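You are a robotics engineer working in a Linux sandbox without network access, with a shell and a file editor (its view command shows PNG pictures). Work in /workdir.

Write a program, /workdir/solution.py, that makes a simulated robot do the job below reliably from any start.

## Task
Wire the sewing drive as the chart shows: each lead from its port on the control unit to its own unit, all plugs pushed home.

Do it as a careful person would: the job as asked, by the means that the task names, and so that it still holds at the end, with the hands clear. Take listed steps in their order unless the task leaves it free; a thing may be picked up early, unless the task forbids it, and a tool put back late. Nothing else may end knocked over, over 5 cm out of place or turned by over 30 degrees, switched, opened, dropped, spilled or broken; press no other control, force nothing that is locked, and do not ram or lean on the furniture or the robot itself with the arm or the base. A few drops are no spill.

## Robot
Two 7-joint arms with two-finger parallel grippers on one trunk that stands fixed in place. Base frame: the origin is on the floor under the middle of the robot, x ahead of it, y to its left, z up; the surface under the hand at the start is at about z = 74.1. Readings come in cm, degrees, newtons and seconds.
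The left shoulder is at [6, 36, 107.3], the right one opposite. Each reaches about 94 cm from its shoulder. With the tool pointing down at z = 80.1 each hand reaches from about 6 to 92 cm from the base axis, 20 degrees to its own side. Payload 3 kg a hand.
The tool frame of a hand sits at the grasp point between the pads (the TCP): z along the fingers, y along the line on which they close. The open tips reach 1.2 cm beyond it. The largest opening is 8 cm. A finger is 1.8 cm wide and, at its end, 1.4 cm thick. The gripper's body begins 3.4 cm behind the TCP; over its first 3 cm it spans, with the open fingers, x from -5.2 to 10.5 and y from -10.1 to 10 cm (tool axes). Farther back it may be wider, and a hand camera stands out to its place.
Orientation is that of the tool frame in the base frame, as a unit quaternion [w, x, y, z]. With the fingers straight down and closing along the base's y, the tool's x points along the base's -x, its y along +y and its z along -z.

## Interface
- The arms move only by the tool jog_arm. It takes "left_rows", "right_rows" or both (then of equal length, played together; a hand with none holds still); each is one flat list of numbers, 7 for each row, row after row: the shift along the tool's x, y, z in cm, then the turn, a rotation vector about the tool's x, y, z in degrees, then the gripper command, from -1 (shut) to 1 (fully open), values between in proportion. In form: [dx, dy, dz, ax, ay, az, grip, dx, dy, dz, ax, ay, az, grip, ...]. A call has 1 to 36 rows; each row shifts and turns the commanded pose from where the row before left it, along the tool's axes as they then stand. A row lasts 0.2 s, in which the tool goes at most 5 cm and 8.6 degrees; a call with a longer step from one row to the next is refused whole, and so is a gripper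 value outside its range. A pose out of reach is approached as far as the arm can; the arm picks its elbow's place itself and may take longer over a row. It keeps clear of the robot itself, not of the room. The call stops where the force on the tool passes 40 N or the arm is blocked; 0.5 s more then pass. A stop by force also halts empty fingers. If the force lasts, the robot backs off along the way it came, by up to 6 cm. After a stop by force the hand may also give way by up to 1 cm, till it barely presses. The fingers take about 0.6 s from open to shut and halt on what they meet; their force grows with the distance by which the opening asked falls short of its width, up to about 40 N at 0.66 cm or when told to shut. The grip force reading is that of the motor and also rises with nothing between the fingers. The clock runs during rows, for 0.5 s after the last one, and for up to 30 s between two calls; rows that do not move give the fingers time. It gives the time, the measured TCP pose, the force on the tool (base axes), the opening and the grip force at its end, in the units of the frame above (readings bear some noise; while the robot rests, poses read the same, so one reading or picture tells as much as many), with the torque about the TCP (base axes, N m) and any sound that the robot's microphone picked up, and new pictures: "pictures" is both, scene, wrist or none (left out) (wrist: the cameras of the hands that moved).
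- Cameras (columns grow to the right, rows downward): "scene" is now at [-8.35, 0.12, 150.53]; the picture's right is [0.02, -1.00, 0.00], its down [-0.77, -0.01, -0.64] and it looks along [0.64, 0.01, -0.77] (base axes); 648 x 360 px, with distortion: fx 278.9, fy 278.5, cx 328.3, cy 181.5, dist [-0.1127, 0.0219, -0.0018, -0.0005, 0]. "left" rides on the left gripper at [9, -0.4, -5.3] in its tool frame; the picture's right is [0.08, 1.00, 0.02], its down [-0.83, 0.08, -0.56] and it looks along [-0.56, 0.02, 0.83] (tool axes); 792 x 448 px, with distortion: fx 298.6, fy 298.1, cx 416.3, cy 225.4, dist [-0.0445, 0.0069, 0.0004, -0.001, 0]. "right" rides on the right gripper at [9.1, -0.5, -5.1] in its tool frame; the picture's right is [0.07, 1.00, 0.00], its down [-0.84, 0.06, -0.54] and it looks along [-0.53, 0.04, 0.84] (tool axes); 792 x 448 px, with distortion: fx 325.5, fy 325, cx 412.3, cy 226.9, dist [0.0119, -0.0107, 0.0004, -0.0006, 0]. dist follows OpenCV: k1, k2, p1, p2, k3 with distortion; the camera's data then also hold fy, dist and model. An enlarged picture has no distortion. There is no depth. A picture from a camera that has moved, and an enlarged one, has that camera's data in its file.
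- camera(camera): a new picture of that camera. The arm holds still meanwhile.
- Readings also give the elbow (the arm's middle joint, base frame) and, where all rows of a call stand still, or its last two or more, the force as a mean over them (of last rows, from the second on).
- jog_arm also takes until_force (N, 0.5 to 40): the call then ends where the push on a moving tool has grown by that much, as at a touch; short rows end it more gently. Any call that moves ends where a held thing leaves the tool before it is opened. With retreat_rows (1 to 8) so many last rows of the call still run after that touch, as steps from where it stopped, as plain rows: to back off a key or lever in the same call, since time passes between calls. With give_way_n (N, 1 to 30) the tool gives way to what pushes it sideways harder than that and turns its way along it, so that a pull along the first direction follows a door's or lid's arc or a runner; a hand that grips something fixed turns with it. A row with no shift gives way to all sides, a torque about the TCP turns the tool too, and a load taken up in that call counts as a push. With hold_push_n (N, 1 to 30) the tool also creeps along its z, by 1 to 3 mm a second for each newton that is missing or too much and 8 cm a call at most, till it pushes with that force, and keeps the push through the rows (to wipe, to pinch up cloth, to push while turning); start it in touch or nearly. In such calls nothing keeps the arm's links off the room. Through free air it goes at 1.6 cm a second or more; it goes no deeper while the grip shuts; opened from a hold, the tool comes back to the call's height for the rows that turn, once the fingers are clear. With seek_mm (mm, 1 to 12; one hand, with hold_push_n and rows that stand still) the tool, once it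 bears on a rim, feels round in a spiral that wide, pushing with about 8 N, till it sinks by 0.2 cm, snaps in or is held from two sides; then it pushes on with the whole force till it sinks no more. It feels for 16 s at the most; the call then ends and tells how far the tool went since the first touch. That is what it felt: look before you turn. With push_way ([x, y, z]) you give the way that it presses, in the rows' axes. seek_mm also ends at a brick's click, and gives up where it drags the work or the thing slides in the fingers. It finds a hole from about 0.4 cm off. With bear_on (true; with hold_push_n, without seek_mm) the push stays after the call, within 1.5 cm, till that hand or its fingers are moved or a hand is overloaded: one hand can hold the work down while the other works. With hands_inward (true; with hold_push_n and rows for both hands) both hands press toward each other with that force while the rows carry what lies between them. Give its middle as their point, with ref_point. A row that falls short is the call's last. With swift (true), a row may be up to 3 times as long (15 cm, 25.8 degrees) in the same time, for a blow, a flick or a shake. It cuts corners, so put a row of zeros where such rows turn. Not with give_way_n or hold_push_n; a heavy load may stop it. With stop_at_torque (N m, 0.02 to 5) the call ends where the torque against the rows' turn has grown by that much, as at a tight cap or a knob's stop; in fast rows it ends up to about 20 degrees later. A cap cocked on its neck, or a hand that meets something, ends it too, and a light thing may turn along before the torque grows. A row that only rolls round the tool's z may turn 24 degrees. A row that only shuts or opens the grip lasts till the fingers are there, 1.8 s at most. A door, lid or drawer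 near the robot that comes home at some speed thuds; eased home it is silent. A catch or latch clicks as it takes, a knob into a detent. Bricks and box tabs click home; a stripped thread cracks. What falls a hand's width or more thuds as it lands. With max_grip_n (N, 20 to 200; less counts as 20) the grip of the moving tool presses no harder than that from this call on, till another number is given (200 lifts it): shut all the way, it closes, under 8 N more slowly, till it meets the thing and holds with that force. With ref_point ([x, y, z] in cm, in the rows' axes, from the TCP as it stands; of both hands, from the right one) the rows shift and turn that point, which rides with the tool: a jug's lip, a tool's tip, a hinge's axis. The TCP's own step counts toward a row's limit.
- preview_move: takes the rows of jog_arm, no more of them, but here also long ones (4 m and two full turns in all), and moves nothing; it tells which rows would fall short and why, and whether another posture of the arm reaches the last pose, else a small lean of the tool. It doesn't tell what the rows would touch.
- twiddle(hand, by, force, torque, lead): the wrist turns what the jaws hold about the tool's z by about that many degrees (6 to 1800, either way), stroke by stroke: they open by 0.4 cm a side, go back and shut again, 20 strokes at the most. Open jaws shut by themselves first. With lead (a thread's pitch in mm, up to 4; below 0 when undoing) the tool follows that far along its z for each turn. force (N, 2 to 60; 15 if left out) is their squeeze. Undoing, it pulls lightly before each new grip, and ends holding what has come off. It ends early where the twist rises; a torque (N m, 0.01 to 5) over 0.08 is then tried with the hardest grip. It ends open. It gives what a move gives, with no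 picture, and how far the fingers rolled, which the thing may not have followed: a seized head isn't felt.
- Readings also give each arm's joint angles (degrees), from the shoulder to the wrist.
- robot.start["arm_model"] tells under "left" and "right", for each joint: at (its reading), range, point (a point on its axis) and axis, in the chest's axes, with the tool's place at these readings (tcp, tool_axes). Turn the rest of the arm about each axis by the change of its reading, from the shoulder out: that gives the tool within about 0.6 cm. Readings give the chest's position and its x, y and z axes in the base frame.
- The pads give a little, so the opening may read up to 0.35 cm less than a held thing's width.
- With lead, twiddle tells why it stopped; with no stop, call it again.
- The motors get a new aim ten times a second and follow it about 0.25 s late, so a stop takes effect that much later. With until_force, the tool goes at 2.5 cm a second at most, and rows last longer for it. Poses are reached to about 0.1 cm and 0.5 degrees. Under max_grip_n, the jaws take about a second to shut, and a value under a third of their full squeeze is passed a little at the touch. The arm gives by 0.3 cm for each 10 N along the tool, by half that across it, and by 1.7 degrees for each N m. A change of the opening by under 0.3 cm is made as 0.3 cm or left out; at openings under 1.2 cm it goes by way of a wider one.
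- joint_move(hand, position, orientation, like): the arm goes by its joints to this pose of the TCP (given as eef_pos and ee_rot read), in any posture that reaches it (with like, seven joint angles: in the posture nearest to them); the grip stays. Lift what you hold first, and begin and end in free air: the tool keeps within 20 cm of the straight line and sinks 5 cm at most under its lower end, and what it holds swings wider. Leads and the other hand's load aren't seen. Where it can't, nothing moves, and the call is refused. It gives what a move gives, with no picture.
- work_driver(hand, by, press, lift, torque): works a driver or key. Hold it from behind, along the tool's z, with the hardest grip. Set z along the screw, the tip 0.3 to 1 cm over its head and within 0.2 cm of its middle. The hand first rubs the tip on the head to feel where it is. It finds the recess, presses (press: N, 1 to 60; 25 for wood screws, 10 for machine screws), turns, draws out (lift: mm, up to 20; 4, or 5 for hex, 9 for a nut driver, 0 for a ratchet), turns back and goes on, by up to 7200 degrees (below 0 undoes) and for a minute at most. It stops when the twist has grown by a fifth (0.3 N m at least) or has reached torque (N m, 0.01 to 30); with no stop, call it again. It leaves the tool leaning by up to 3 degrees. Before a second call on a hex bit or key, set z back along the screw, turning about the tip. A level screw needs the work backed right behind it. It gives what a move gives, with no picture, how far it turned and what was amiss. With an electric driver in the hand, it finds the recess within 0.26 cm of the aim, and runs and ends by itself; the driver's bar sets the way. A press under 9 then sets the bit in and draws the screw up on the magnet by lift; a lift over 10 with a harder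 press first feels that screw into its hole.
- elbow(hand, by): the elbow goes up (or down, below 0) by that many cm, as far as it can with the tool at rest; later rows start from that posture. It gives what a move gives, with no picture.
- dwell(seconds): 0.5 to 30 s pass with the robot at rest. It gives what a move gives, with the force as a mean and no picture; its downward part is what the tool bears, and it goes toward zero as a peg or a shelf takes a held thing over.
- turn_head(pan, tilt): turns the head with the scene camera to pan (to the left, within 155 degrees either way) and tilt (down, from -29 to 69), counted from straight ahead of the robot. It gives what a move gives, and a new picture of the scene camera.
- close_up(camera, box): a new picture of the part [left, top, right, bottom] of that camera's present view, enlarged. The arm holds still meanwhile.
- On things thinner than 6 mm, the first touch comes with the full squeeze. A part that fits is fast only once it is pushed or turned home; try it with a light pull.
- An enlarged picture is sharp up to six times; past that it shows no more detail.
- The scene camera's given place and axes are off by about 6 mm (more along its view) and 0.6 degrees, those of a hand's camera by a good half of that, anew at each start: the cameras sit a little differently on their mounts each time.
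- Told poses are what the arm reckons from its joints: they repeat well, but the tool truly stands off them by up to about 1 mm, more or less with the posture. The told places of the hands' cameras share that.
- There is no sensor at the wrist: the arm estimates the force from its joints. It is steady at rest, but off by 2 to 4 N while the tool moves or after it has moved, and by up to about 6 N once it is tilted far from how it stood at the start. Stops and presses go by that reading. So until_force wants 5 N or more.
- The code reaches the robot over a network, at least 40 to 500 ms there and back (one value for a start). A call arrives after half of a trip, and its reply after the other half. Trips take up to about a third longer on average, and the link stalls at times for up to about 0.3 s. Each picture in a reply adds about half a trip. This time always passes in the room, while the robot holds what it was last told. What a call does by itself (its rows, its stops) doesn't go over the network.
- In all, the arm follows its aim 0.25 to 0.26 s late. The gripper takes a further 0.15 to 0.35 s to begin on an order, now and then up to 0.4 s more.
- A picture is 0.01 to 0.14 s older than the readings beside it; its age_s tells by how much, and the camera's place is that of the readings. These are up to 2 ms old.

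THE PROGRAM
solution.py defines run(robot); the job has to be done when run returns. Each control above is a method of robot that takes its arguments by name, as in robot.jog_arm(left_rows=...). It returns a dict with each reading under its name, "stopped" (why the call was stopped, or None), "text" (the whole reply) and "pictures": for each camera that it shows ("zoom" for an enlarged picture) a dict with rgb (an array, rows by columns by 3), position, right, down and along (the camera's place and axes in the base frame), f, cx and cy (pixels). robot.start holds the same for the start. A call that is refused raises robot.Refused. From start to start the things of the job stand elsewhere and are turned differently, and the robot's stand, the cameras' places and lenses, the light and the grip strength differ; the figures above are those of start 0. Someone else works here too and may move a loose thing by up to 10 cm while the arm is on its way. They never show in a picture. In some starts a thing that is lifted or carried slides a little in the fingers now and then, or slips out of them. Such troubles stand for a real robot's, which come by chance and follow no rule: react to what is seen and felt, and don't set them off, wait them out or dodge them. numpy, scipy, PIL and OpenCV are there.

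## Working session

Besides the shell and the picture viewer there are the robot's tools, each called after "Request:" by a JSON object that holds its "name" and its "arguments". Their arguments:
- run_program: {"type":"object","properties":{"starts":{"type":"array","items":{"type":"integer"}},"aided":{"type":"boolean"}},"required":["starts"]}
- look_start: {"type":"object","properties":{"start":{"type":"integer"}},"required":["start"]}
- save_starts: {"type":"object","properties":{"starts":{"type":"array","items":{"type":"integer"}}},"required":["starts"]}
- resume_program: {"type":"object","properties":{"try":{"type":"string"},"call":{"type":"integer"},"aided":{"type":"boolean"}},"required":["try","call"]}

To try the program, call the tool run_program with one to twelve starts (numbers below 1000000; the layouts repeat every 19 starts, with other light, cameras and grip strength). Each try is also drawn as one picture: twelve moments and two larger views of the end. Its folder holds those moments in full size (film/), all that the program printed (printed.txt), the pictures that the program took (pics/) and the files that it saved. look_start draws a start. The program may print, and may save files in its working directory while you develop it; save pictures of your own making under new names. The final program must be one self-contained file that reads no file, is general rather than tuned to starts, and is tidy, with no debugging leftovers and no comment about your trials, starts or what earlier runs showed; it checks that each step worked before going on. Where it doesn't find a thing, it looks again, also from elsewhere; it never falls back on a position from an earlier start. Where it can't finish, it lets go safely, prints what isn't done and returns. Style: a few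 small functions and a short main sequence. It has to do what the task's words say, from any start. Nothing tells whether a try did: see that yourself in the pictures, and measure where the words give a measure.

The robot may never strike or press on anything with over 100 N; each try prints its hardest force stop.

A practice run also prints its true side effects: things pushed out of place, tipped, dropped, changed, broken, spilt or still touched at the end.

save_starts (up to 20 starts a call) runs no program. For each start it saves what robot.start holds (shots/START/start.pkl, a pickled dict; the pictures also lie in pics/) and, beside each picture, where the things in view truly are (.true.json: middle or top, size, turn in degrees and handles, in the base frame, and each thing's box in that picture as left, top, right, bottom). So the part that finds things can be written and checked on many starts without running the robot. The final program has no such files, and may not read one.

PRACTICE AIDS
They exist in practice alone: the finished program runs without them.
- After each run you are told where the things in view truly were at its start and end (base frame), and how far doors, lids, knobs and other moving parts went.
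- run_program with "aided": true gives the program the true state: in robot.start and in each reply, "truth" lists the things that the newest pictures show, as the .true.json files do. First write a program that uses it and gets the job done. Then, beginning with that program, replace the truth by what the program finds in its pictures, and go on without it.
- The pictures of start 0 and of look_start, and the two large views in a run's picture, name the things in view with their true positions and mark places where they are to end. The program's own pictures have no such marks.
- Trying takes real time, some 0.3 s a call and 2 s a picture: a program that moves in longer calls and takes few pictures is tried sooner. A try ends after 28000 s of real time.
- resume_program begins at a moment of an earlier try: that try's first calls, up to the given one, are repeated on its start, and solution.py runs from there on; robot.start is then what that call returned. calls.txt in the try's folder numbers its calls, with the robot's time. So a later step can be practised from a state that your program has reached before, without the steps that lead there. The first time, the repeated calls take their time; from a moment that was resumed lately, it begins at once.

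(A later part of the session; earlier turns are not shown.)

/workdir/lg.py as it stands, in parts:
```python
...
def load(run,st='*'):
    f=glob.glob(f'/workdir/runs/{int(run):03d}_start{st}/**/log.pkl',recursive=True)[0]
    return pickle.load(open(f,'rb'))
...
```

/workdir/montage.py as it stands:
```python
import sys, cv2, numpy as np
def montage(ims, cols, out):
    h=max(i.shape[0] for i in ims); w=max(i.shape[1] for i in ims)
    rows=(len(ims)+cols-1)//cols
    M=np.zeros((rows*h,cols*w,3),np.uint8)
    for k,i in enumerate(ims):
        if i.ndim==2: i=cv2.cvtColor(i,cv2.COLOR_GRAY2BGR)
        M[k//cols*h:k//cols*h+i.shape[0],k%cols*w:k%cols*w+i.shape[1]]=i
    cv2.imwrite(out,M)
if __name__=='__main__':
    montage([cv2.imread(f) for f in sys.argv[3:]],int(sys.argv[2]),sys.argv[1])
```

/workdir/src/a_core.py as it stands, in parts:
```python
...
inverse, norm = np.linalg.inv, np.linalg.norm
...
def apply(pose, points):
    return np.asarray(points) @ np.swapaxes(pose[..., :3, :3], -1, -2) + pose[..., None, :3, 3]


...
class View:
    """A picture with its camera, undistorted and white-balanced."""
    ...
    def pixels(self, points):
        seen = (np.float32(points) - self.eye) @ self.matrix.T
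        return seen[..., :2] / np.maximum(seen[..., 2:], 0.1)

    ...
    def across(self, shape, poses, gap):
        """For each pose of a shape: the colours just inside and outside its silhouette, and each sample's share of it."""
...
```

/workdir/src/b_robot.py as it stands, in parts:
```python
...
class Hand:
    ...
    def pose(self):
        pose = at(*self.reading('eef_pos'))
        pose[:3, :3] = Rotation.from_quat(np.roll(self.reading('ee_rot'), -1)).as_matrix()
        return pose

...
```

Request:
{"name": "run_program", "arguments": {"starts": [14], "aided": true}}

```text
start 14: the program ran to its end; ended at 17 s after 19 calls; force stops 0; side effects: none; picture: runs/009_start14/film.png
truly, at the start (base frame, cm): red lead middle [37.9, -46.3, 74.7]; red plug middle [47.8, -36.6, 75.1], turned -59.0 degrees; red plug middle [47.3, -43.5, 75.1], turned -65.0 degrees; green lead middle [40.9, -8.8, 74.7]; green plug middle [39.0, -21.6, 75.1], turned -6.0 degrees; green plug middle [43.8, -19.5, 75.1], turned -10.0 degrees; yellow lead middle [39.8, 17.1, 74.7]; yellow plug middle [37.4, 6.6, 75.1], turned 8.0 degrees; yellow plug middle [39.7, 4.1, 75.1], turned -2.0 degrees; blue lead middle [55.0, 19.9, 74.8]; blue plug middle [45.8, 10.5, 75.1], turned -31.0 degrees; blue plug middle [54.7, 7.6, 75.2], turned -22.0 degrees; white lead middle [28.1, -46.5, 74.6]; white plug middle [33.5, -35.1, 75.1], turned -31.0 degrees; white plug middle [35.9, -38.5, 75.1], turned -31.0 degrees; wiring chart middle [83.0, 11.5, 87.6], turned -100.0 degrees
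truly, at the end (base frame, cm): red lead middle [37.9, -46.3, 74.7]; red plug middle [47.8, -36.6, 75.1], turned -59.0 degrees; red plug middle [47.3, -43.5, 75.1], turned -65.0 degrees; green lead middle [40.9, -8.8, 74.7]; green plug middle [39.0, -21.6, 75.1], turned -6.0 degrees; green plug middle [43.8, -19.5, 75.1], turned -10.0 degrees; yellow lead middle [39.8, 17.1, 74.7]; yellow plug middle [37.4, 6.6, 75.1], turned 8.0 degrees; yellow plug middle [39.7, 4.1, 75.1], turned -2.0 degrees; blue lead middle [55.0, 19.9, 74.8]; blue plug middle [45.8, 10.5, 75.1], turned -31.0 degrees; blue plug middle [54.7, 7.6, 75.2], turned -22.0 degrees; white lead middle [28.1, -46.5, 74.6]; white plug middle [33.5, -35.1, 75.1], turned -31.0 degrees; white plug middle [35.9, -38.5, 75.1], turned -31.0 degrees
16.1 [31.7, -19.5, 2.7, 153.9, 1.3, 45.6, 31.4] [-13.3, -32.5, -13.2, 164.0, -9.3, 48.0, -15.9]
```

Request:
{"name": "run_program", "arguments": {"starts": [0,1,2,3,4,5,6,7,8,9,10,11], "aided": true}}

```text
start 0: the program ran to its end; ended at 11 s after 19 calls; force stops 0; side effects: none; picture: runs/010_start0/film.png
truly, at the start (base frame, cm): red lead middle [61.5, -37.4, 74.4]; red plug middle [59.1, -26.1, 74.8], turned 21.0 degrees; red plug middle [67.7, -26.3, 74.8], turned -31.0 degrees; green lead middle [52.0, 8.7, 74.4]; green plug middle [52.1, -1.3, 74.8], turned 2.0 degrees; green plug middle [55.4, -2.3, 74.8], turned 7.0 degrees; yellow lead middle [51.7, 30.4, 74.5]; yellow plug middle [48.1, 19.1, 74.8], turned 2.0 degrees; yellow plug middle [52.3, 18.1, 74.8], turned -8.0 degrees; blue lead middle [58.7, 27.2, 74.6]; blue plug middle [59.5, 17.5, 74.8], turned -14.0 degrees; blue plug middle [60.2, 14.5, 74.8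], turned -14.0 degrees; white lead middle [45.7, -33.0, 74.4]; white plug middle [45.7, -22.3, 74.8], turned -24.0 degrees; white plug middle [48.8, -20.7, 74.8], turned -6.0 degrees; wiring chart middle [92.4, 19.0, 87.2], turned -78.0 degrees
truly, at the end (base frame, cm): red lead middle [61.5, -37.4, 74.4]; red plug middle [59.1, -26.1, 74.8], turned 21.0 degrees; red plug middle [67.7, -26.3, 74.8], turned -31.0 degrees; green lead middle [52.0, 8.7, 74.4]; green plug middle [52.1, -1.3, 74.8], turned 2.0 degrees; green plug middle [55.4, -2.3, 74.8], turned 7.0 degrees; yellow lead middle [51.7, 30.4, 74.5]; yellow plug middle [48.1, 19.1, 74.8], turned 2.0 degrees; yellow plug middle [52.3, 18.1, 74.8], turned -8.0 degrees; blue lead middle [58.7, 27.2, 74.6]; blue plug middle [59.5, 17.5, 74.8], turned -14.0 degrees; blue plug middle [60.2, 14.5, 74.8], turned -14.0 degrees; white lead middle [45.7, -33.0, 74.4]; white plug middle [45.7, -22.3, 74.8], turned -24.0 degrees; white plug middle [48.8, -20.7, 74.8], turned -6.0 degrees
10.7 [8.0, -8.6, -1.0, 143.2, -0.2, 45.5, 7.1] [8.1, -9.2, -4.9, 143.7, -1.1, 45.5, 4.0]

start 1: the program ran to its end; ended at 18 s after 19 calls; force stops 0; side effects: none; picture: runs/010_start1/film.png
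truly, at the start (base frame, cm): red lead middle [71.3, -41.0, 74.7]; red plug middle [63.3, -34.2, 75.0], turned 49.0 degrees; red plug middle [66.1, -29.2, 75.0], turned 26.0 degrees; green lead middle [54.3, 4.3, 74.7]; green plug middle [54.5, -8.1, 75.0], turned -4.0 degrees; green plug middle [59.3, -5.8, 75.0], turned 10.0 degrees; yellow lead middle [58.0, 27.4, 74.7]; yellow plug middle [56.1, 15.4, 75.0], turned 6.0 degrees; yellow plug middle [64.7, 16.3, 75.0], turned 20.0 degrees; blue lead middle [81.9, 12.7, 78.0]; blue plug middle [73.8, 3.7, 75.0], turned -10.0 degrees; blue plug middle [84.4, 3.3, 75.0], turned 15.0 degrees; white lead middle [51.5, -39.4, 74.7]; white plug middle [50.0, -26.8, 75.0], turned 0.0 degrees; white plug middle [55.7, -28.9, 75.0], turned -9.0 degrees
truly, at the end (base frame, cm): red lead middle [71.3, -41.0, 74.7]; red plug middle [63.3, -34.2, 75.0], turned 49.0 degrees; red plug middle [66.1, -29.2, 75.0], turned 26.0 degrees; green lead middle [54.3, 4.3, 74.7]; green plug middle [54.5, -8.1, 75.0], turned -4.0 degrees; green plug middle [59.3, -5.8, 75.0], turned 10.0 degrees; yellow lead middle [58.0, 27.4, 74.7]; yellow plug middle [56.1, 15.4, 75.0], turned 6.0 degrees; yellow plug middle [64.7, 16.3, 75.0], turned 20.0 degrees; blue lead middle [81.9, 12.7, 78.0]; blue plug middle [73.8, 3.7, 75.0], turned -10.0 degrees; blue plug middle [84.4, 3.3, 75.0], turned 15.0 degrees; white lead middle [51.5, -39.4, 74.7]; white plug middle [50.0, -26.8, 75.0], turned 0.0 degrees; white plug middle [55.7, -28.9, 75.0], turned -9.0 degrees; wiring chart middle [101.6, 12.1, 88.2], turned -90.0 degrees
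16.9 [16.6, 7.7, -3.6, 123.1, 0.7, 49.5, 12.5] [0.6, 5.3, -5.5, 126.0, 0.7, 48.7, -5.3]

start 2: the program ran to its end; ended at 16 s after 19 calls; force stops 0; side effects: none; picture: runs/010_start2/film.png
truly, at the start (base frame, cm): red lead middle [57.1, -34.0, 74.4]; red plug middle [53.6, -22.0, 74.9], turned 8.0 degrees; red plug middle [57.4, -22.6, 74.9], turned 18.0 degrees; green lead middle [44.6, 15.8, 74.4]; green plug middle [42.1, 1.5, 74.9], turned 8.0 degrees; green plug middle [47.0, 8.0, 74.9], turned 0.0 degrees; yellow lead middle [42.9, 37.9, 74.4]; yellow plug middle [41.0, 27.3, 74.9], turned 35.0 degrees; yellow plug middle [45.2, 25.6, 74.9], turned -9.0 degrees; blue lead middle [55.8, 36.8, 74.4]; blue plug middle [48.4, 28.2, 74.9], turned -17.0 degrees; blue plug middle [55.1, 22.9, 74.9], turned -5.0 degrees; white lead middle [40.1, -22.4, 74.3]; white plug middle [46.8, -11.7, 74.9], turned -54.0 degrees; white plug middle [47.2, -14.3, 74.9], turned -24.0 degrees; wiring chart middle [86.2, 27.5, 86.6], turned -68.0 degrees
truly, at the end (base frame, cm): red lead middle [57.1, -34.0, 74.4]; red plug middle [53.6, -22.0, 74.9], turned 8.0 degrees; red plug middle [57.4, -22.6, 74.9], turned 18.0 degrees; green lead middle [44.6, 15.8, 74.4]; green plug middle [42.1, 1.5, 74.9], turned 8.0 degrees; green plug middle [47.0, 8.0, 74.9], turned 0.0 degrees; yellow lead middle [42.9, 37.9, 74.4]; yellow plug middle [41.0, 27.3, 74.9], turned 35.0 degrees; yellow plug middle [45.2, 25.6, 74.9], turned -9.0 degrees; blue lead middle [55.8, 36.8, 74.4]; blue plug middle [48.4, 28.2, 74.9], turned -17.0 degrees; blue plug middle [55.1, 22.9, 74.9], turned -5.0 degrees; white lead middle [40.1, -22.4, 74.3]; white plug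 middle [46.8, -11.7, 74.9], turned -54.0 degrees; white plug middle [47.2, -14.3, 74.9], turned -24.0 degrees; wiring chart middle [86.2, 27.5, 86.6], turned -68.0 degrees
15.6 [3.7, -19.4, -2.2, 154.0, -1.1, 45.5, 8.4] [11.3, -6.9, -2.1, 141.2, -0.6, 45.7, 3.8]

start 3: the program ran to its end; ended at 25 s after 19 calls; force stops 0; side effects: none; picture: runs/010_start3/film.png
truly, at the start (base frame, cm): red lead middle [50.6, -38.4, 74.1]; red plug middle [54.3, -26.9, 74.5], turned -30.0 degrees; red plug middle [58.5, -29.3, 74.5], turned -29.0 degrees; green lead middle [49.0, 1.3, 74.1]; green plug middle [47.6, -8.8, 74.5], turned 22.0 degrees; green plug middle [54.5, -11.7, 74.5], turned 19.0 degrees; yellow lead middle [50.7, 18.0, 74.1]; yellow plug middle [47.4, 6.1, 74.5], turned 1.0 degrees; yellow plug middle [52.4, 6.2, 74.5], turned -4.0 degrees; blue lead middle [59.2, 17.7, 74.1]; blue plug middle [57.1, 3.8, 74.5], turned -1.0 degrees; blue plug middle [67.3, 9.4, 74.5], turned 3.0 degrees; white lead middle [41.3, -45.0, 74.1]; white plug middle [43.0, -33.0, 74.5], turned -46.0 degrees; white plug middle [50.8, -36.7, 74.5], turned -27.0 degrees; wiring chart middle [97.5, 14.9, 87.0], turned -98.0 degrees
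truly, at the end (base frame, cm): red lead middle [50.6, -38.4, 74.1]; red plug middle [54.3, -26.9, 74.5], turned -30.0 degrees; red plug middle [58.5, -29.3, 74.5], turned -29.0 degrees; green lead middle [49.0, 1.3, 74.1]; green plug middle [47.6, -8.8, 74.5], turned 22.0 degrees; green plug middle [54.5, -11.7, 74.5], turned 19.0 degrees; yellow lead middle [50.7, 18.0, 74.1]; yellow plug middle [47.4, 6.1, 74.5], turned 1.0 degrees; yellow plug middle [52.4, 6.2, 74.5], turned -4.0 degrees; blue lead middle [59.2, 17.7, 74.1]; blue plug middle [57.1, 3.8, 74.5], turned -1.0 degrees; blue plug middle [67.3, 9.4, 74.5], turned 3.0 degrees; white lead middle [41.3, -45.0, 74.1]; white plug middle [43.0, -33.0, 74.5], turned -46.0 degrees; white plug middle [50.8, -36.7, 74.5], turned -27.0 degrees
23.5 [14.9, -2.2, 4.9, 135.5, 0.4, 46.6, 17.8] [-1.2, -9.1, -9.7, 143.4, -2.1, 45.6, -7.3]

start 4: the program ran to its end; ended at 10 s after 19 calls; force stops 0; side effects: none; picture: runs/010_start4/film.png
truly, at the start (base frame, cm): red lead middle [51.7, -33.3, 73.4]; red plug middle [53.2, -21.3, 73.8], turned -19.0 degrees; red plug middle [57.8, -22.9, 73.8], turned -19.0 degrees; green lead middle [49.2, -0.1, 73.4]; green plug middle [40.2, -7.1, 73.8], turned -42.0 degrees; green plug middle [41.9, -10.8, 73.8], turned -41.0 degrees; yellow lead middle [47.9, 28.5, 73.5]; yellow plug middle [52.5, 17.8, 73.8], turned 37.0 degrees; yellow plug middle [46.2, 16.8, 73.8], turned -10.0 degrees; blue lead middle [59.3, 26.7, 73.4]; blue plug middle [56.2, 13.3, 73.8], turned -13.0 degrees; blue plug middle [63.2, 16.5, 73.8], turned -3.0 degrees; white lead middle [50.0, -40.7, 73.5]; white plug middle [41.8, -32.6, 73.8], turned 40.0 degrees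; white plug middle [46.1, -28.8, 73.8], turned 43.0 degrees
truly, at the end (base frame, cm): red lead middle [51.7, -33.3, 73.4]; red plug middle [53.2, -21.3, 73.8], turned -19.0 degrees; red plug middle [57.8, -22.9, 73.8], turned -19.0 degrees; green lead middle [49.2, -0.1, 73.4]; green plug middle [40.2, -7.1, 73.8], turned -42.0 degrees; green plug middle [41.9, -10.8, 73.8], turned -41.0 degrees; yellow lead middle [47.9, 28.5, 73.5]; yellow plug middle [52.5, 17.8, 73.8], turned 37.0 degrees; yellow plug middle [46.2, 16.8, 73.8], turned -10.0 degrees; blue lead middle [59.3, 26.7, 73.4]; blue plug middle [56.2, 13.3, 73.8], turned -13.0 degrees; blue plug middle [63.2, 16.5, 73.8], turned -3.0 degrees; white lead middle [50.0, -40.7, 73.5]; white plug middle [41.8, -32.6, 73.8], turned 40.0 degrees; white plug middle [46.1, -28.8, 73.8], turned 43.0 degrees
9.7 [10.2, -5.9, -1.9, 139.9, 0.0, 46.2, 2.1] [6.6, -18.5, -4.7, 153.1, -2.0, 45.4, 9.6]

start 5: the program ran to its end; ended at 10 s after 19 calls; force stops 0; side effects: none; picture: runs/010_start5/film.png
truly, at the start (base frame, cm): red lead middle [46.8, -25.5, 74.5]; red plug middle [47.2, -11.8, 74.9], turned -9.0 degrees; red plug middle [54.7, -17.3, 74.9], turned -14.0 degrees; green lead middle [39.0, 13.1, 74.5]; green plug middle [35.6, 3.6, 74.9], turned -28.0 degrees; green plug middle [39.9, 1.3, 74.9], turned -29.0 degrees; yellow lead middle [34.6, 37.2, 74.5]; yellow plug middle [31.1, 25.8, 74.9], turned -10.0 degrees; yellow plug middle [36.2, 24.8, 74.9], turned 12.0 degrees; blue lead middle [44.4, 35.0, 74.5]; blue plug middle [44.6, 21.9, 74.9], turned 2.0 degrees; blue plug middle [47.8, 24.4, 74.9], turned -1.0 degrees; white lead middle [37.3, -23.9,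 74.5]; white plug middle [33.7, -13.4, 74.9], turned 1.0 degrees; white plug middle [37.7, -11.1, 74.9], turned 5.0 degrees; wiring chart middle [78.1, 40.5, 88.4], turned -96.0 degrees
truly, at the end (base frame, cm): red lead middle [46.8, -25.5, 74.5]; red plug middle [47.2, -11.8, 74.9], turned -9.0 degrees; red plug middle [54.7, -17.3, 74.9], turned -14.0 degrees; green lead middle [39.0, 13.1, 74.5]; green plug middle [35.6, 3.6, 74.9], turned -28.0 degrees; green plug middle [39.9, 1.3, 74.9], turned -29.0 degrees; yellow lead middle [34.6, 37.2, 74.5]; yellow plug middle [31.1, 25.8, 74.9], turned -10.0 degrees; yellow plug middle [36.2, 24.8, 74.9], turned 12.0 degrees; blue lead middle [44.4, 35.0, 74.5]; blue plug middle [44.6, 21.9, 74.9], turned 2.0 degrees; blue plug middle [47.8, 24.4, 74.9], turned -1.0 degrees; white lead middle [37.3, -23.9, 74.5]; white plug middle [33.7, -13.4, 74.9], turned 1.0 degrees; white plug middle [37.7, -11.1, 74.9], turned 5.0 degrees; wiring chart middle [78.1, 40.5, 88.4], turned -96.0 degrees
10.0 [1.9, -31.3, -2.1, 163.7, -1.0, 47.6, 4.8] [14.5, -20.4, -2.4, 154.8, -1.1, 45.4, 8.8]

start 6: the program ran to its end; ended at 18 s after 19 calls; force stops 0; side effects: none; picture: runs/010_start6/film.png
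truly, at the start (base frame, cm): red lead middle [50.2, -51.0, 74.0]; red plug middle [46.9, -38.6, 74.4], turned 1.0 degrees; red plug middle [51.7, -40.0, 74.4], turned 25.0 degrees; green lead middle [37.2, -9.6, 74.0]; green plug middle [37.1, -19.7, 74.4], turned 32.0 degrees; green plug middle [41.4, -22.6, 74.4], turned 25.0 degrees; yellow lead middle [36.9, 21.9, 74.0]; yellow plug middle [35.5, 10.0, 74.4], turned -2.0 degrees; yellow plug middle [41.0, 10.0, 74.4], turned 17.0 degrees; blue lead middle [44.1, 18.5, 74.2]; blue plug middle [49.5, 4.5, 74.4], turned 12.0 degrees; blue plug middle [52.4, 14.6, 74.4], turned 19.0 degrees; white lead middle [44.1, -41.0, 74.0]; white plug middle [37.7, -32.9, 74.4], turned 63.0 degrees; white plug middle [45.6, -30.8, 74.4], turned 69.0 degrees
truly, at the end (base frame, cm): red lead middle [50.2, -51.0, 74.0]; red plug middle [46.9, -38.6, 74.4], turned 1.0 degrees; red plug middle [51.7, -40.0, 74.4], turned 25.0 degrees; green lead middle [37.2, -9.6, 74.0]; green plug middle [37.1, -19.7, 74.4], turned 32.0 degrees; green plug middle [41.4, -22.6, 74.4], turned 25.0 degrees; yellow lead middle [36.9, 21.9, 74.0]; yellow plug middle [35.5, 10.0, 74.4], turned -2.0 degrees; yellow plug middle [41.0, 10.0, 74.4], turned 17.0 degrees; blue lead middle [44.1, 18.5, 74.2]; blue plug middle [49.5, 4.5, 74.4], turned 12.0 degrees; blue plug middle [52.4, 14.6, 74.4], turned 19.0 degrees; white lead middle [44.1, -41.0, 74.0]; white plug middle [37.7, -32.9, 74.4], turned 63.0 degrees; white plug middle [45.6, -30.8, 74.4], turned 69.0 degrees; wiring chart middle [81.6, 10.1, 86.1], turned -78.0 degrees
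16.8 [31.9, -14.2, -4.1, 149.1, -1.4, 44.8, 30.9] [-7.9, -15.8, -8.7, 150.5, -3.4, 45.1, -15.9]

start 7: the program ran to its end; ended at 18 s after 19 calls; force stops 0; side effects: none; picture: runs/010_start7/film.png
truly, at the start (base frame, cm): red lead middle [43.0, -40.7, 75.3]; red plug middle [49.7, -30.2, 75.6], turned -56.0 degrees; red plug middle [51.5, -34.4, 75.6], turned -35.0 degrees; green lead middle [42.5, -4.2, 75.2]; green plug middle [44.5, -5.7, 75.6], turned 12.0 degrees; green plug middle [48.3, -15.2, 75.6], turned -6.0 degrees; yellow lead middle [44.3, 22.5, 75.3]; yellow plug middle [39.9, 10.1, 75.6], turned -12.0 degrees; yellow plug middle [44.8, 11.9, 75.6], turned -19.0 degrees; blue lead middle [48.2, 18.1, 75.2]; blue plug middle [42.4, 7.9, 75.6], turned -3.0 degrees; blue plug middle [51.7, 5.2, 75.6], turned 10.0 degrees; white lead middle [43.1, -32.1, 75.2]; white plug middle [42.0, -20.6, 75.6], turned -12.0 degrees; white plug middle [43.9, -20.6, 75.6], turned 12.0 degrees; wiring chart middle [84.6, 19.8, 87.4], turned -96.0 degrees
truly, at the end (base frame, cm): red lead middle [43.0, -40.7, 75.3]; red plug middle [49.7, -30.2, 75.6], turned -56.0 degrees; red plug middle [51.5, -34.4, 75.6], turned -35.0 degrees; green lead middle [42.5, -4.2, 75.2]; green plug middle [44.5, -5.7, 75.6], turned 12.0 degrees; green plug middle [48.3, -15.2, 75.6], turned -6.0 degrees; yellow lead middle [44.3, 22.5, 75.3]; yellow plug middle [39.9, 10.1, 75.6], turned -12.0 degrees; yellow plug middle [44.8, 11.9, 75.6], turned -19.0 degrees; blue lead middle [48.2, 18.1, 75.2]; blue plug middle [42.4, 7.9, 75.6], turned -3.0 degrees; blue plug middle [51.7, 5.2, 75.6], turned 10.0 degrees; white lead middle [43.1,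 -32.1, 75.2]; white plug middle [42.0, -20.6, 75.6], turned -12.0 degrees; white plug middle [43.9, -20.6, 75.6], turned 12.0 degrees; wiring chart middle [84.6, 19.8, 87.4], turned -96.0 degrees
16.8 [19.1, -10.0, 1.3, 144.6, 0.7, 45.6, 18.1] [-3.5, -17.6, -7.4, 152.3, -2.9, 45.3, -6.7]

start 8: the program ran to its end; ended at 13 s after 19 calls; force stops 0; side effects: none; picture: runs/010_start8/film.png
truly, at the start (base frame, cm): red lead middle [58.1, -28.8, 73.4]; red plug middle [58.3, -20.5, 73.9], turned -1.0 degrees; red plug middle [54.7, -15.4, 73.8], turned 33.0 degrees; green lead middle [53.7, 12.6, 73.4]; green plug middle [44.8, 3.9, 73.8], turned -45.0 degrees; green plug middle [48.7, 2.5, 73.8], turned -39.0 degrees; yellow lead middle [47.2, 37.4, 73.4]; yellow plug middle [43.0, 25.4, 73.8], turned -7.0 degrees; yellow plug middle [47.9, 25.9, 73.8], turned -18.0 degrees; blue lead middle [61.4, 35.8, 73.4]; blue plug middle [55.5, 27.3, 73.8], turned -10.0 degrees; blue plug middle [60.4, 22.0, 73.8], turned -3.0 degrees; white lead middle [51.1, -32.0, 73.4]; white plug middle [42.5, -22.5, 73.8], turned 24.0 degrees; white plug middle [52.4, -19.3, 73.8], turned 17.0 degrees; wiring chart middle [87.5, 28.6, 86.5], turned -99.0 degrees
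truly, at the end (base frame, cm): red lead middle [58.1, -28.8, 73.4]; red plug middle [58.3, -20.5, 73.9], turned -1.0 degrees; red plug middle [54.7, -15.4, 73.8], turned 33.0 degrees; green lead middle [53.7, 12.6, 73.4]; green plug middle [44.8, 3.9, 73.8], turned -45.0 degrees; green plug middle [48.7, 2.5, 73.8], turned -39.0 degrees; yellow lead middle [47.2, 37.4, 73.4]; yellow plug middle [43.0, 25.4, 73.8], turned -7.0 degrees; yellow plug middle [47.9, 25.9, 73.8], turned -18.0 degrees; blue lead middle [61.4, 35.8, 73.4]; blue plug middle [55.5, 27.3, 73.8], turned -10.0 degrees; blue plug middle [60.4, 22.0, 73.8], turned -3.0 degrees; white lead middle [51.1, -32.0, 73.4]; white plug middle [42.5, -22.5, 73.8], turned 24.0 degrees; white plug middle [52.4, -19.3, 73.8], turned 17.0 degrees; wiring chart middle [87.5, 28.6, 86.5], turned -99.0 degrees
12.7 [11.6, -15.7, -3.3, 150.4, -1.2, 45.3, 13.1] [10.3, -8.6, -7.6, 143.1, -1.4, 45.4, -0.3]

start 9: the program ran to its end; ended at 15 s after 19 calls; force stops 0; side effects: none; picture: runs/010_start9/film.png
truly, at the start (base frame, cm): red lead middle [57.9, -44.2, 74.4]; red plug middle [64.6, -32.4, 74.7], turned -46.0 degrees; red plug middle [68.2, -40.3, 74.7], turned -59.0 degrees; green lead middle [58.1, -9.9, 74.4]; green plug middle [53.2, -20.5, 74.7], turned -21.0 degrees; green plug middle [57.7, -22.2, 74.7], turned -21.0 degrees; yellow lead middle [60.6, 17.0, 74.5]; yellow plug middle [54.8, 4.9, 74.7], turned -18.0 degrees; yellow plug middle [59.2, 7.3, 74.8], turned -39.0 degrees; blue lead middle [65.3, 10.5, 74.4]; blue plug middle [62.0, -1.1, 74.7], turned -5.0 degrees; blue plug middle [66.8, -1.5, 74.7], turned -5.0 degrees; white lead middle [47.9, -49.5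, 74.5]; white plug middle [53.3, -39.9, 74.7], turned -10.0 degrees; white plug middle [50.8, -38.1, 74.7], turned -20.0 degrees
truly, at the end (base frame, cm): red lead middle [57.9, -44.2, 74.4]; red plug middle [64.6, -32.4, 74.7], turned -46.0 degrees; red plug middle [68.2, -40.3, 74.7], turned -59.0 degrees; green lead middle [58.1, -9.9, 74.4]; green plug middle [53.2, -20.5, 74.7], turned -21.0 degrees; green plug middle [57.7, -22.2, 74.7], turned -21.0 degrees; yellow lead middle [60.6, 17.0, 74.5]; yellow plug middle [54.8, 4.9, 74.7], turned -18.0 degrees; yellow plug middle [59.2, 7.3, 74.8], turned -39.0 degrees; blue lead middle [65.3, 10.5, 74.4]; blue plug middle [62.0, -1.1, 74.7], turned -5.0 degrees; blue plug middle [66.8, -1.5, 74.7], turned -5.0 degrees; white lead middle [47.9, -49.5, 74.5]; white plug middle [53.3, -39.9, 74.7], turned -10.0 degrees; white plug middle [50.8, -38.1, 74.7], turned -20.0 degrees
14.2 [24.3, 10.2, -1.5, 119.5, 0.3, 50.2, 18.6] [-6.5, -0.6, -9.7, 133.6, 0.0, 47.0, -11.8]

start 10: the program ran to its end; ended at 11 s after 19 calls; force stops 0; side effects: none; picture: runs/010_start10/film.png
truly, at the start (base frame, cm): red lead middle [58.0, -33.0, 75.2]; red plug middle [58.2, -19.8, 75.7], turned -7.0 degrees; red plug middle [63.0, -23.1, 75.7], turned -6.0 degrees; green lead middle [48.6, 5.7, 75.2]; green plug middle [47.3, -4.0, 75.7], turned 8.0 degrees; green plug middle [52.1, -3.3, 75.7], turned 8.0 degrees; yellow lead middle [46.9, 24.9, 75.2]; yellow plug middle [44.6, 12.8, 75.7], turned 1.0 degrees; yellow plug middle [49.4, 12.8, 75.7], turned 0.0 degrees; blue lead middle [53.8, 28.4, 75.2]; blue plug middle [57.0, 16.2, 75.7], turned 30.0 degrees; blue plug middle [61.1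, 18.7, 75.7], turned 31.0 degrees; white lead middle [48.3, -29.5, 75.2]; white plug middle [45.8, -17.2, 75.7], turned 5.0 degrees; white plug middle [53.3, -18.3, 75.7], turned -9.0 degrees; wiring chart middle [90.2, 28.2, 88.0], turned -83.0 degrees
truly, at the end (base frame, cm): red lead middle [58.0, -33.0, 75.2]; red plug middle [58.2, -19.8, 75.7], turned -7.0 degrees; red plug middle [63.0, -23.1, 75.7], turned -6.0 degrees; green lead middle [48.6, 5.7, 75.2]; green plug middle [47.3, -4.0, 75.7], turned 8.0 degrees; green plug middle [52.1, -3.3, 75.7], turned 8.0 degrees; yellow lead middle [46.9, 24.9, 75.2]; yellow plug middle [44.6, 12.8, 75.7], turned 1.0 degrees; yellow plug middle [49.4, 12.8, 75.7], turned 0.0 degrees; blue lead middle [53.8, 28.4, 75.2]; blue plug middle [57.0, 16.2, 75.7], turned 30.0 degrees; blue plug middle [61.1, 18.7, 75.7], turned 31.0 degrees; white lead middle [48.3, -29.5, 75.2]; white plug middle [45.8, -17.2, 75.7], turned 5.0 degrees; white plug middle [53.3, -18.3, 75.7], turned -9.0 degrees; wiring chart middle [90.2, 28.2, 88.0], turned -83.0 degrees
10.8 [11.6, -8.2, 0.2, 142.6, -0.2, 45.8, 15.9] [2.7, -2.6, -4.0, 136.2, -0.1, 46.5, -5.2]

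start 11: the program ran to its end; ended at 13 s after 19 calls; force stops 0; side effects: none; picture: runs/010_start11/film.png
truly, at the start (base frame, cm): red lead middle [66.2, -50.1, 74.1]; red plug middle [61.3, -38.9, 74.5], turned 44.0 degrees; red plug middle [65.6, -38.7, 74.6], turned 22.0 degrees; green lead middle [53.2, -5.9, 74.0]; green plug middle [50.7, -16.1, 74.5], turned 46.0 degrees; green plug middle [58.5, -18.5, 74.5], turned 4.0 degrees; yellow lead middle [62.0, 18.4, 74.7]; yellow plug middle [52.0, 11.3, 74.5], turned -61.0 degrees; yellow plug middle [58.9, 8.3, 74.8], turned -13.0 degrees; blue lead middle [65.9, 18.8, 74.2]; blue plug middle [61.9, 5.6, 74.5], turned -5.0 degrees; blue plug middle [71.1, 7.9, 74.5], turned 3.0 degrees; white lead middle [54.3, -40.9, 74.0]; white plug middle [51.5, -28.7, 74.5], turned -8.0 degrees; white plug middle [60.0, -29.3, 74.5], turned -8.0 degrees; wiring chart middle [102.2, 11.9, 87.4], turned -87.0 degrees
truly, at the end (base frame, cm): red lead middle [66.2, -50.1, 74.1]; red plug middle [61.3, -38.9, 74.5], turned 44.0 degrees; red plug middle [65.6, -38.7, 74.6], turned 22.0 degrees; green lead middle [53.2, -5.9, 74.0]; green plug middle [50.7, -16.1, 74.5], turned 46.0 degrees; green plug middle [58.5, -18.5, 74.5], turned 4.0 degrees; yellow lead middle [62.0, 18.4, 74.7]; yellow plug middle [52.0, 11.3, 74.5], turned -61.0 degrees; yellow plug middle [58.9, 8.3, 74.8], turned -13.0 degrees; blue lead middle [65.9, 18.8, 74.2]; blue plug middle [61.9, 5.6, 74.5], turned -5.0 degrees; blue plug middle [71.1, 7.9, 74.5], turned 3.0 degrees; white lead middle [54.3, -40.9, 74.0]; white plug middle [51.5, -28.7, 74.5], turned -8.0 degrees; white plug middle [60.0, -29.3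, 74.5], turned -8.0 degrees; wiring chart middle [102.2, 11.9, 87.4], turned -87.0 degrees
12.9 [17.1, 10.2, -1.0, 119.4, 0.4, 50.7, 11.8] [-0.8, 0.4, -7.9, 132.4, -0.1, 47.2, -4.5]
```

Request:
{"name": "run_program", "arguments": {"starts": [12,13,15,16,17,18], "aided": true}}

```text
start 12: the program ran to its end; ended at 17 s after 19 calls; force stops 0; side effects: none; picture: runs/011_start12/film.png
truly, at the start (base frame, cm): red lead middle [59.3, -37.9, 74.3]; red plug middle [55.3, -26.4, 74.8], turned 8.0 degrees; red plug middle [62.4, -25.7, 74.8], turned -10.0 degrees; green lead middle [52.2, 8.1, 74.3]; green plug middle [49.2, 1.5, 74.8], turned -33.0 degrees; green plug middle [53.2, -1.2, 74.8], turned -33.0 degrees; yellow lead middle [50.5, 31.0, 74.3]; yellow plug middle [49.8, 19.2, 74.8], turned 14.0 degrees; yellow plug middle [55.4, 19.0, 74.8], turned 15.0 degrees; blue lead middle [69.3, 33.0, 74.3]; blue plug middle [62.9, 22.8, 74.8], turned -29.0 degrees; blue plug middle [64.6, 21.6, 74.8], turned -24.0 degrees; white lead middle [55.5, -25.1, 74.4]; white plug middle [52.4, -16.6, 74.8], turned 52.0 degrees; white plug middle [49.7, -13.6, 74.8], turned 6.0 degrees
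truly, at the end (base frame, cm): red lead middle [59.3, -37.9, 74.3]; red plug middle [55.3, -26.4, 74.8], turned 8.0 degrees; red plug middle [62.4, -25.7, 74.8], turned -10.0 degrees; green lead middle [52.2, 8.1, 74.3]; green plug middle [49.2, 1.5, 74.8], turned -33.0 degrees; green plug middle [53.2, -1.2, 74.8], turned -33.0 degrees; yellow lead middle [50.5, 31.0, 74.3]; yellow plug middle [49.8, 19.2, 74.8], turned 14.0 degrees; yellow plug middle [55.4, 19.0, 74.8], turned 15.0 degrees; blue lead middle [69.3, 33.0, 74.3]; blue plug middle [62.9, 22.8, 74.8], turned -29.0 degrees; blue plug middle [64.6, 21.6, 74.8], turned -24.0 degrees; white lead middle [55.5, -25.1, 74.4]; white plug middle [52.4, -16.6, 74.8], turned 52.0 degrees; white plug middle [49.7, -13.6, 74.8], turned 6.0 degrees
16.6 [9.4, -3.5, -0.8, 137.2, -0.1, 46.4, 6.6] [4.7, -8.2, -3.5, 142.4, -0.7, 45.6, 3.9]

start 13: the program ran to its end; ended at 10 s after 19 calls; force stops 0; side effects: none; picture: runs/011_start13/film.png
truly, at the start (base frame, cm): red lead middle [48.2, -31.2, 74.8]; red plug middle [52.2, -25.0, 75.2], turned -55.0 degrees; red plug middle [52.4, -17.7, 75.2], turned -15.0 degrees; green lead middle [40.9, -2.0, 74.8]; green plug middle [38.8, -13.7, 75.2], turned -1.0 degrees; green plug middle [43.1, -14.2, 75.2], turned 2.0 degrees; yellow lead middle [48.9, 34.8, 74.9]; yellow plug middle [40.6, 24.8, 75.2], turned -10.0 degrees; yellow plug middle [54.6, 22.0, 75.2], turned 4.0 degrees; blue lead middle [48.9, 26.8, 74.8]; blue plug middle [43.8, 15.8, 75.2], turned -14.0 degrees; blue plug middle [48.4, 14.7, 75.2], turned -14.0 degrees; white lead middle [46.4, -32.7, 74.9]; white plug middle [38.1, -25.9, 75.1], turned 19.0 degrees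; white plug middle [45.4, -18.7, 75.2], turned 7.0 degrees
truly, at the end (base frame, cm): red lead middle [48.2, -31.2, 74.8]; red plug middle [52.2, -25.0, 75.2], turned -55.0 degrees; red plug middle [52.4, -17.7, 75.2], turned -15.0 degrees; green lead middle [40.9, -2.0, 74.8]; green plug middle [38.8, -13.7, 75.2], turned -1.0 degrees; green plug middle [43.1, -14.2, 75.2], turned 2.0 degrees; yellow lead middle [48.9, 34.8, 74.9]; yellow plug middle [40.6, 24.8, 75.2], turned -10.0 degrees; yellow plug middle [54.6, 22.0, 75.2], turned 4.0 degrees; blue lead middle [48.9, 26.8, 74.8]; blue plug middle [43.8, 15.8, 75.2], turned -14.0 degrees; blue plug middle [48.4, 14.7, 75.2], turned -14.0 degrees; white lead middle [46.4, -32.7, 74.9]; white plug middle [38.1, -25.9, 75.1], turned 19.0 degrees; white plug middle [45.4, -18.7, 75.2], turned 7.0 degrees; wiring chart middle [87.5, 25.9, 87.8], turned -89.0 degrees
10.2 [6.5, -16.9, -0.1, 151.6, -0.1, 45.3, 8.5] [6.2, -13.1, -1.4, 147.9, -0.9, 45.0, 3.3]

start 15: the program ran to its end; ended at 16 s after 19 calls; force stops 0; side effects: none; picture: runs/011_start15/film.png
truly, at the start (base frame, cm): red lead middle [44.0, -41.7, 74.9]; red plug middle [48.8, -29.8, 75.1], turned -14.0 degrees; red plug middle [51.0, -34.9, 75.1], turned 8.0 degrees; green lead middle [42.5, 0.3, 74.6]; green plug middle [43.3, -11.4, 75.1], turned 13.0 degrees; green plug middle [47.8, -11.4, 75.1], turned 23.0 degrees; yellow lead middle [36.0, 26.4, 74.6]; yellow plug middle [37.5, 13.5, 75.1], turned 24.0 degrees; yellow plug middle [41.4, 16.4, 75.1], turned 1.0 degrees; blue lead middle [51.2, 27.7, 74.6]; blue plug middle [46.9, 15.8, 75.1], turned 0.0 degrees; blue plug middle [54.7, 15.5,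 75.1], turned 0.0 degrees; white lead middle [43.2, -36.3, 74.8]; white plug middle [38.4, -25.0, 75.1], turned 2.0 degrees; white plug middle [43.5, -24.7, 75.1], turned 41.0 degrees; wiring chart middle [88.2, 20.6, 87.9], turned -98.0 degrees
truly, at the end (base frame, cm): red lead middle [44.0, -41.7, 74.9]; red plug middle [48.8, -29.8, 75.1], turned -14.0 degrees; red plug middle [51.0, -34.9, 75.1], turned 8.0 degrees; green lead middle [42.5, 0.3, 74.6]; green plug middle [43.3, -11.4, 75.1], turned 13.0 degrees; green plug middle [47.8, -11.4, 75.1], turned 23.0 degrees; yellow lead middle [36.0, 26.4, 74.6]; yellow plug middle [37.5, 13.5, 75.1], turned 24.0 degrees; yellow plug middle [41.4, 16.4, 75.1], turned 1.0 degrees; blue lead middle [51.2, 27.7, 74.6]; blue plug middle [46.9, 15.8, 75.1], turned 0.0 degrees; blue plug middle [54.7, 15.5, 75.1], turned 0.0 degrees; white lead middle [43.2, -36.3, 74.8]; white plug middle [38.4, -25.0, 75.1], turned 2.0 degrees; white plug middle [43.5, -24.7, 75.1], turned 41.0 degrees
15.1 [12.9, -19.9, 2.3, 154.0, 1.3, 46.1, 15.7] [0.8, -18.5, -4.1, 153.0, -1.6, 45.4, -4.1]

start 16: the program ran to its end; ended at 12 s after 19 calls; force stops 0; side effects: none; picture: runs/011_start16/film.png
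truly, at the start (base frame, cm): red lead middle [51.6, -40.1, 74.3]; red plug middle [47.8, -28.3, 74.6], turned 27.0 degrees; red plug middle [52.3, -29.0, 74.6], turned 16.0 degrees; green lead middle [41.2, 3.3, 74.3]; green plug middle [42.5, -5.4, 74.6], turned 18.0 degrees; green plug middle [45.4, -7.2, 74.6], turned 4.0 degrees; yellow lead middle [35.1, 26.1, 74.3]; yellow plug middle [35.2, 15.8, 74.6], turned 20.0 degrees; yellow plug middle [39.4, 13.6, 74.6], turned 17.0 degrees; blue lead middle [51.0, 21.0, 74.3]; blue plug middle [44.2, 14.4, 74.6], turned 2.0 degrees; blue plug middle [49.9, 6.6, 74.6], turned -12.0 degrees; white lead middle [47.2, -35.7, 74.5]; white plug middle [40.3, -27.0, 74.6], turned 22.0 degrees; white plug middle [45.2, -23.0, 74.6], turned 14.0 degrees; wiring chart middle [86.6, 22.3, 87.2], turned -80.0 degrees
truly, at the end (base frame, cm): red lead middle [51.6, -40.1, 74.3]; red plug middle [47.8, -28.3, 74.6], turned 27.0 degrees; red plug middle [52.3, -29.0, 74.6], turned 16.0 degrees; green lead middle [41.2, 3.3, 74.3]; green plug middle [42.5, -5.4, 74.6], turned 18.0 degrees; green plug middle [45.4, -7.2, 74.6], turned 4.0 degrees; yellow lead middle [35.1, 26.1, 74.3]; yellow plug middle [35.2, 15.8, 74.6], turned 20.0 degrees; yellow plug middle [39.4, 13.6, 74.6], turned 17.0 degrees; blue lead middle [51.0, 21.0, 74.3]; blue plug middle [44.2, 14.4, 74.6], turned 2.0 degrees; blue plug middle [49.9, 6.6, 74.6], turned -12.0 degrees; white lead middle [47.2, -35.7, 74.5]; white plug middle [40.3, -27.0, 74.6], turned 22.0 degrees; white plug middle [45.2, -23.0, 74.6], turned 14.0 degrees
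11.3 [16.9, -19.6, 5.8, 154.1, 3.0, 45.6, 26.5] [-1.1, -12.2, -7.7, 146.9, -2.6, 45.0, -13.0]

start 17: the program ran to its end; ended at 11 s after 19 calls; force stops 0; side effects: none; picture: runs/011_start17/film.png
truly, at the start (base frame, cm): red lead middle [49.7, -29.1, 74.8]; red plug middle [43.3, -19.9, 75.3], turned 22.0 degrees; red plug middle [48.5, -16.2, 75.3], turned -4.0 degrees; green lead middle [41.3, -1.0, 74.8]; green plug middle [36.5, -12.6, 75.3], turned -23.0 degrees; green plug middle [40.7, -12.8, 75.3], turned 0.0 degrees; yellow lead middle [35.2, 31.5, 74.8]; yellow plug middle [33.9, 16.7, 75.3], turned 7.0 degrees; yellow plug middle [42.4, 23.7, 75.3], turned 4.0 degrees; blue lead middle [42.1, 33.2, 75.1]; blue plug middle [44.2, 21.1, 75.3], turned -10.0 degrees; blue plug middle [51.8, 25.2, 75.3], turned 41.0 degrees; white lead middle [30.8, -31.5, 74.1]; white plug middle [34.6, -21.8, 75.2], turned -53.0 degrees; white plug middle [38.5, -21.1, 75.2], turned -33.0 degrees; wiring chart middle [82.0, 36.0, 86.8], turned -84.0 degrees
truly, at the end (base frame, cm): red lead middle [49.7, -29.1, 74.8]; red plug middle [43.3, -19.9, 75.3], turned 22.0 degrees; red plug middle [48.5, -16.2, 75.3], turned -4.0 degrees; green lead middle [41.3, -1.0, 74.8]; green plug middle [36.5, -12.6, 75.3], turned -23.0 degrees; green plug middle [40.7, -12.8, 75.3], turned 0.0 degrees; yellow lead middle [35.2, 31.5, 74.8]; yellow plug middle [33.9, 16.7, 75.3], turned 7.0 degrees; yellow plug middle [42.4, 23.7, 75.3], turned 4.0 degrees; blue lead middle [42.1, 33.2, 75.1]; blue plug middle [44.2, 21.1, 75.3], turned -10.0 degrees; blue plug middle [51.8, 25.2, 75.3], turned 41.0 degrees; white lead middle [30.8, -31.5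, 74.1]; white plug middle [34.6, -21.8, 75.2], turned -53.0 degrees; white plug middle [38.5, -21.1, 75.2], turned -33.0 degrees; wiring chart middle [82.0, 36.0, 86.8], turned -84.0 degrees
10.6 [6.7, -26.2, -1.3, 159.9, -0.3, 46.3, 5.7] [8.1, -25.9, -0.8, 159.6, -0.6, 46.4, 7.4]

start 18: the program ran to its end; ended at 15 s after 19 calls; force stops 0; side effects: none; picture: runs/011_start18/film.png
truly, at the start (base frame, cm): red lead middle [52.4, -21.0, 73.8]; red plug middle [49.0, -10.1, 74.2], turned -5.0 degrees; red plug middle [55.1, -8.7, 74.2], turned 14.0 degrees; green lead middle [46.1, 19.9, 73.8]; green plug middle [38.7, 10.1, 74.2], turned -26.0 degrees; green plug middle [43.1, 8.0, 74.2], turned -26.0 degrees; yellow lead middle [37.0, 40.9, 73.9]; yellow plug middle [37.3, 28.7, 74.2], turned 12.0 degrees; yellow plug middle [41.9, 29.8, 74.2], turned 14.0 degrees; blue lead middle [44.2, 41.4, 74.1]; blue plug middle [50.2, 34.6, 74.2], turned 72.0 degrees; blue plug middle [53.9, 32.4, 74.2], turned 22.0 degrees; white lead middle [42.1, -22.1, 73.8]; white plug middle [40.5, -11.4, 74.2], turned -15.0 degrees; white plug middle [46.0, -9.6, 74.2], turned -8.0 degrees; wiring chart middle [86.2, 43.8, 86.3], turned -92.0 degrees
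truly, at the end (base frame, cm): red lead middle [52.4, -21.0, 73.8]; red plug middle [49.0, -10.1, 74.2], turned -5.0 degrees; red plug middle [55.1, -8.7, 74.2], turned 14.0 degrees; green lead middle [46.1, 19.9, 73.8]; green plug middle [38.7, 10.1, 74.2], turned -26.0 degrees; green plug middle [43.1, 8.0, 74.2], turned -26.0 degrees; yellow lead middle [37.0, 40.9, 73.9]; yellow plug middle [37.3, 28.7, 74.2], turned 12.0 degrees; yellow plug middle [41.9, 29.8, 74.2], turned 14.0 degrees; blue lead middle [44.2, 41.4, 74.1]; blue plug middle [50.2, 34.6, 74.2], turned 72.0 degrees; blue plug middle [53.9, 32.4, 74.2], turned 22.0 degrees; white lead middle [42.1, -22.1, 73.8]; white plug middle [40.5, -11.4, 74.2], turned -15.0 degrees; white plug middle [46.0, -9.6, 74.2], turned -8.0 degrees
14.0 [-0.9, -26.7, -3.5, 160.2, -2.2, 46.6, 3.4] [18.6, -12.1, -4.1, 146.7, -1.2, 45.3, 9.6]
```

```bash
cd /workdir
cat > off.py <<'E'
import pickle, glob, sys, time, os
from montage import montage
for _f in sorted(glob.glob('/workdir/src/[a-y]_*.py')): exec(compile(open(_f).read(), _f, 'exec'))
np.set_printoptions(suppress=True, linewidth=200)
def load(run, st='*'):
    return pickle.load(open(glob.glob(f'/workdir/runs/{int(run):03d}_start{st}/**/log.pkl', recursive=True)[0], 'rb'))
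def survey_log(st): return load(9 if st == 14 else 10 if st < 12 else 11, st)
def rgb(e):
    p = e['pic']
    if 'rgb' not in p: p['rgb'] = cv2.imdecode(p['png'], 1)
    return p['rgb']
def V(e): rgb(e); return View(e['pic'], e['shift'], e['gain'])
def bgr(e): return np.ascontiguousarray(rgb(e)[:, :, ::-1])
def draw(im, view, shape, pose, col=(0, 0, 255), r=1):
    w = view.across(shape, pose[None], .1)[2][0]
    for u, v in view.pixels(apply(pose, shape[w > 1e-4, 0])):
        if abs(u) < 1e4 and abs(v) < 1e4: cv2.circle(im, (int(round(u)), int(round(v))), r, col, -1)
    return im
def crop(im, view, P, half, size=200):
    u, v = view.pixels(P); s = half * norm(view.matrix[0] - view.matrix[2] * (view.matrix[0] @ view.matrix[2])) / ((P - view.eye) @ view.matrix[2])
    k = size / 2 / s
    return cv2.warpAffine(im, np.float32([[k, 0, size / 2 - k * u], [0, k, size / 2 - k * v]]), (size, size))
def label(im, s): cv2.putText(im, s, (3, 14), 0, .45, (255, 0, 255), 1); return im
E
python3 -c "
from off import *
ims=[]
for st in (2,14):
    L=survey_log(st)
    ims+=[cv2.resize(bgr(e),(528,299),interpolation=cv2.INTER_AREA) for e in L[2:]]
montage(ims[:12],3,'v/a.png')
"
```

```text
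(no output)
```

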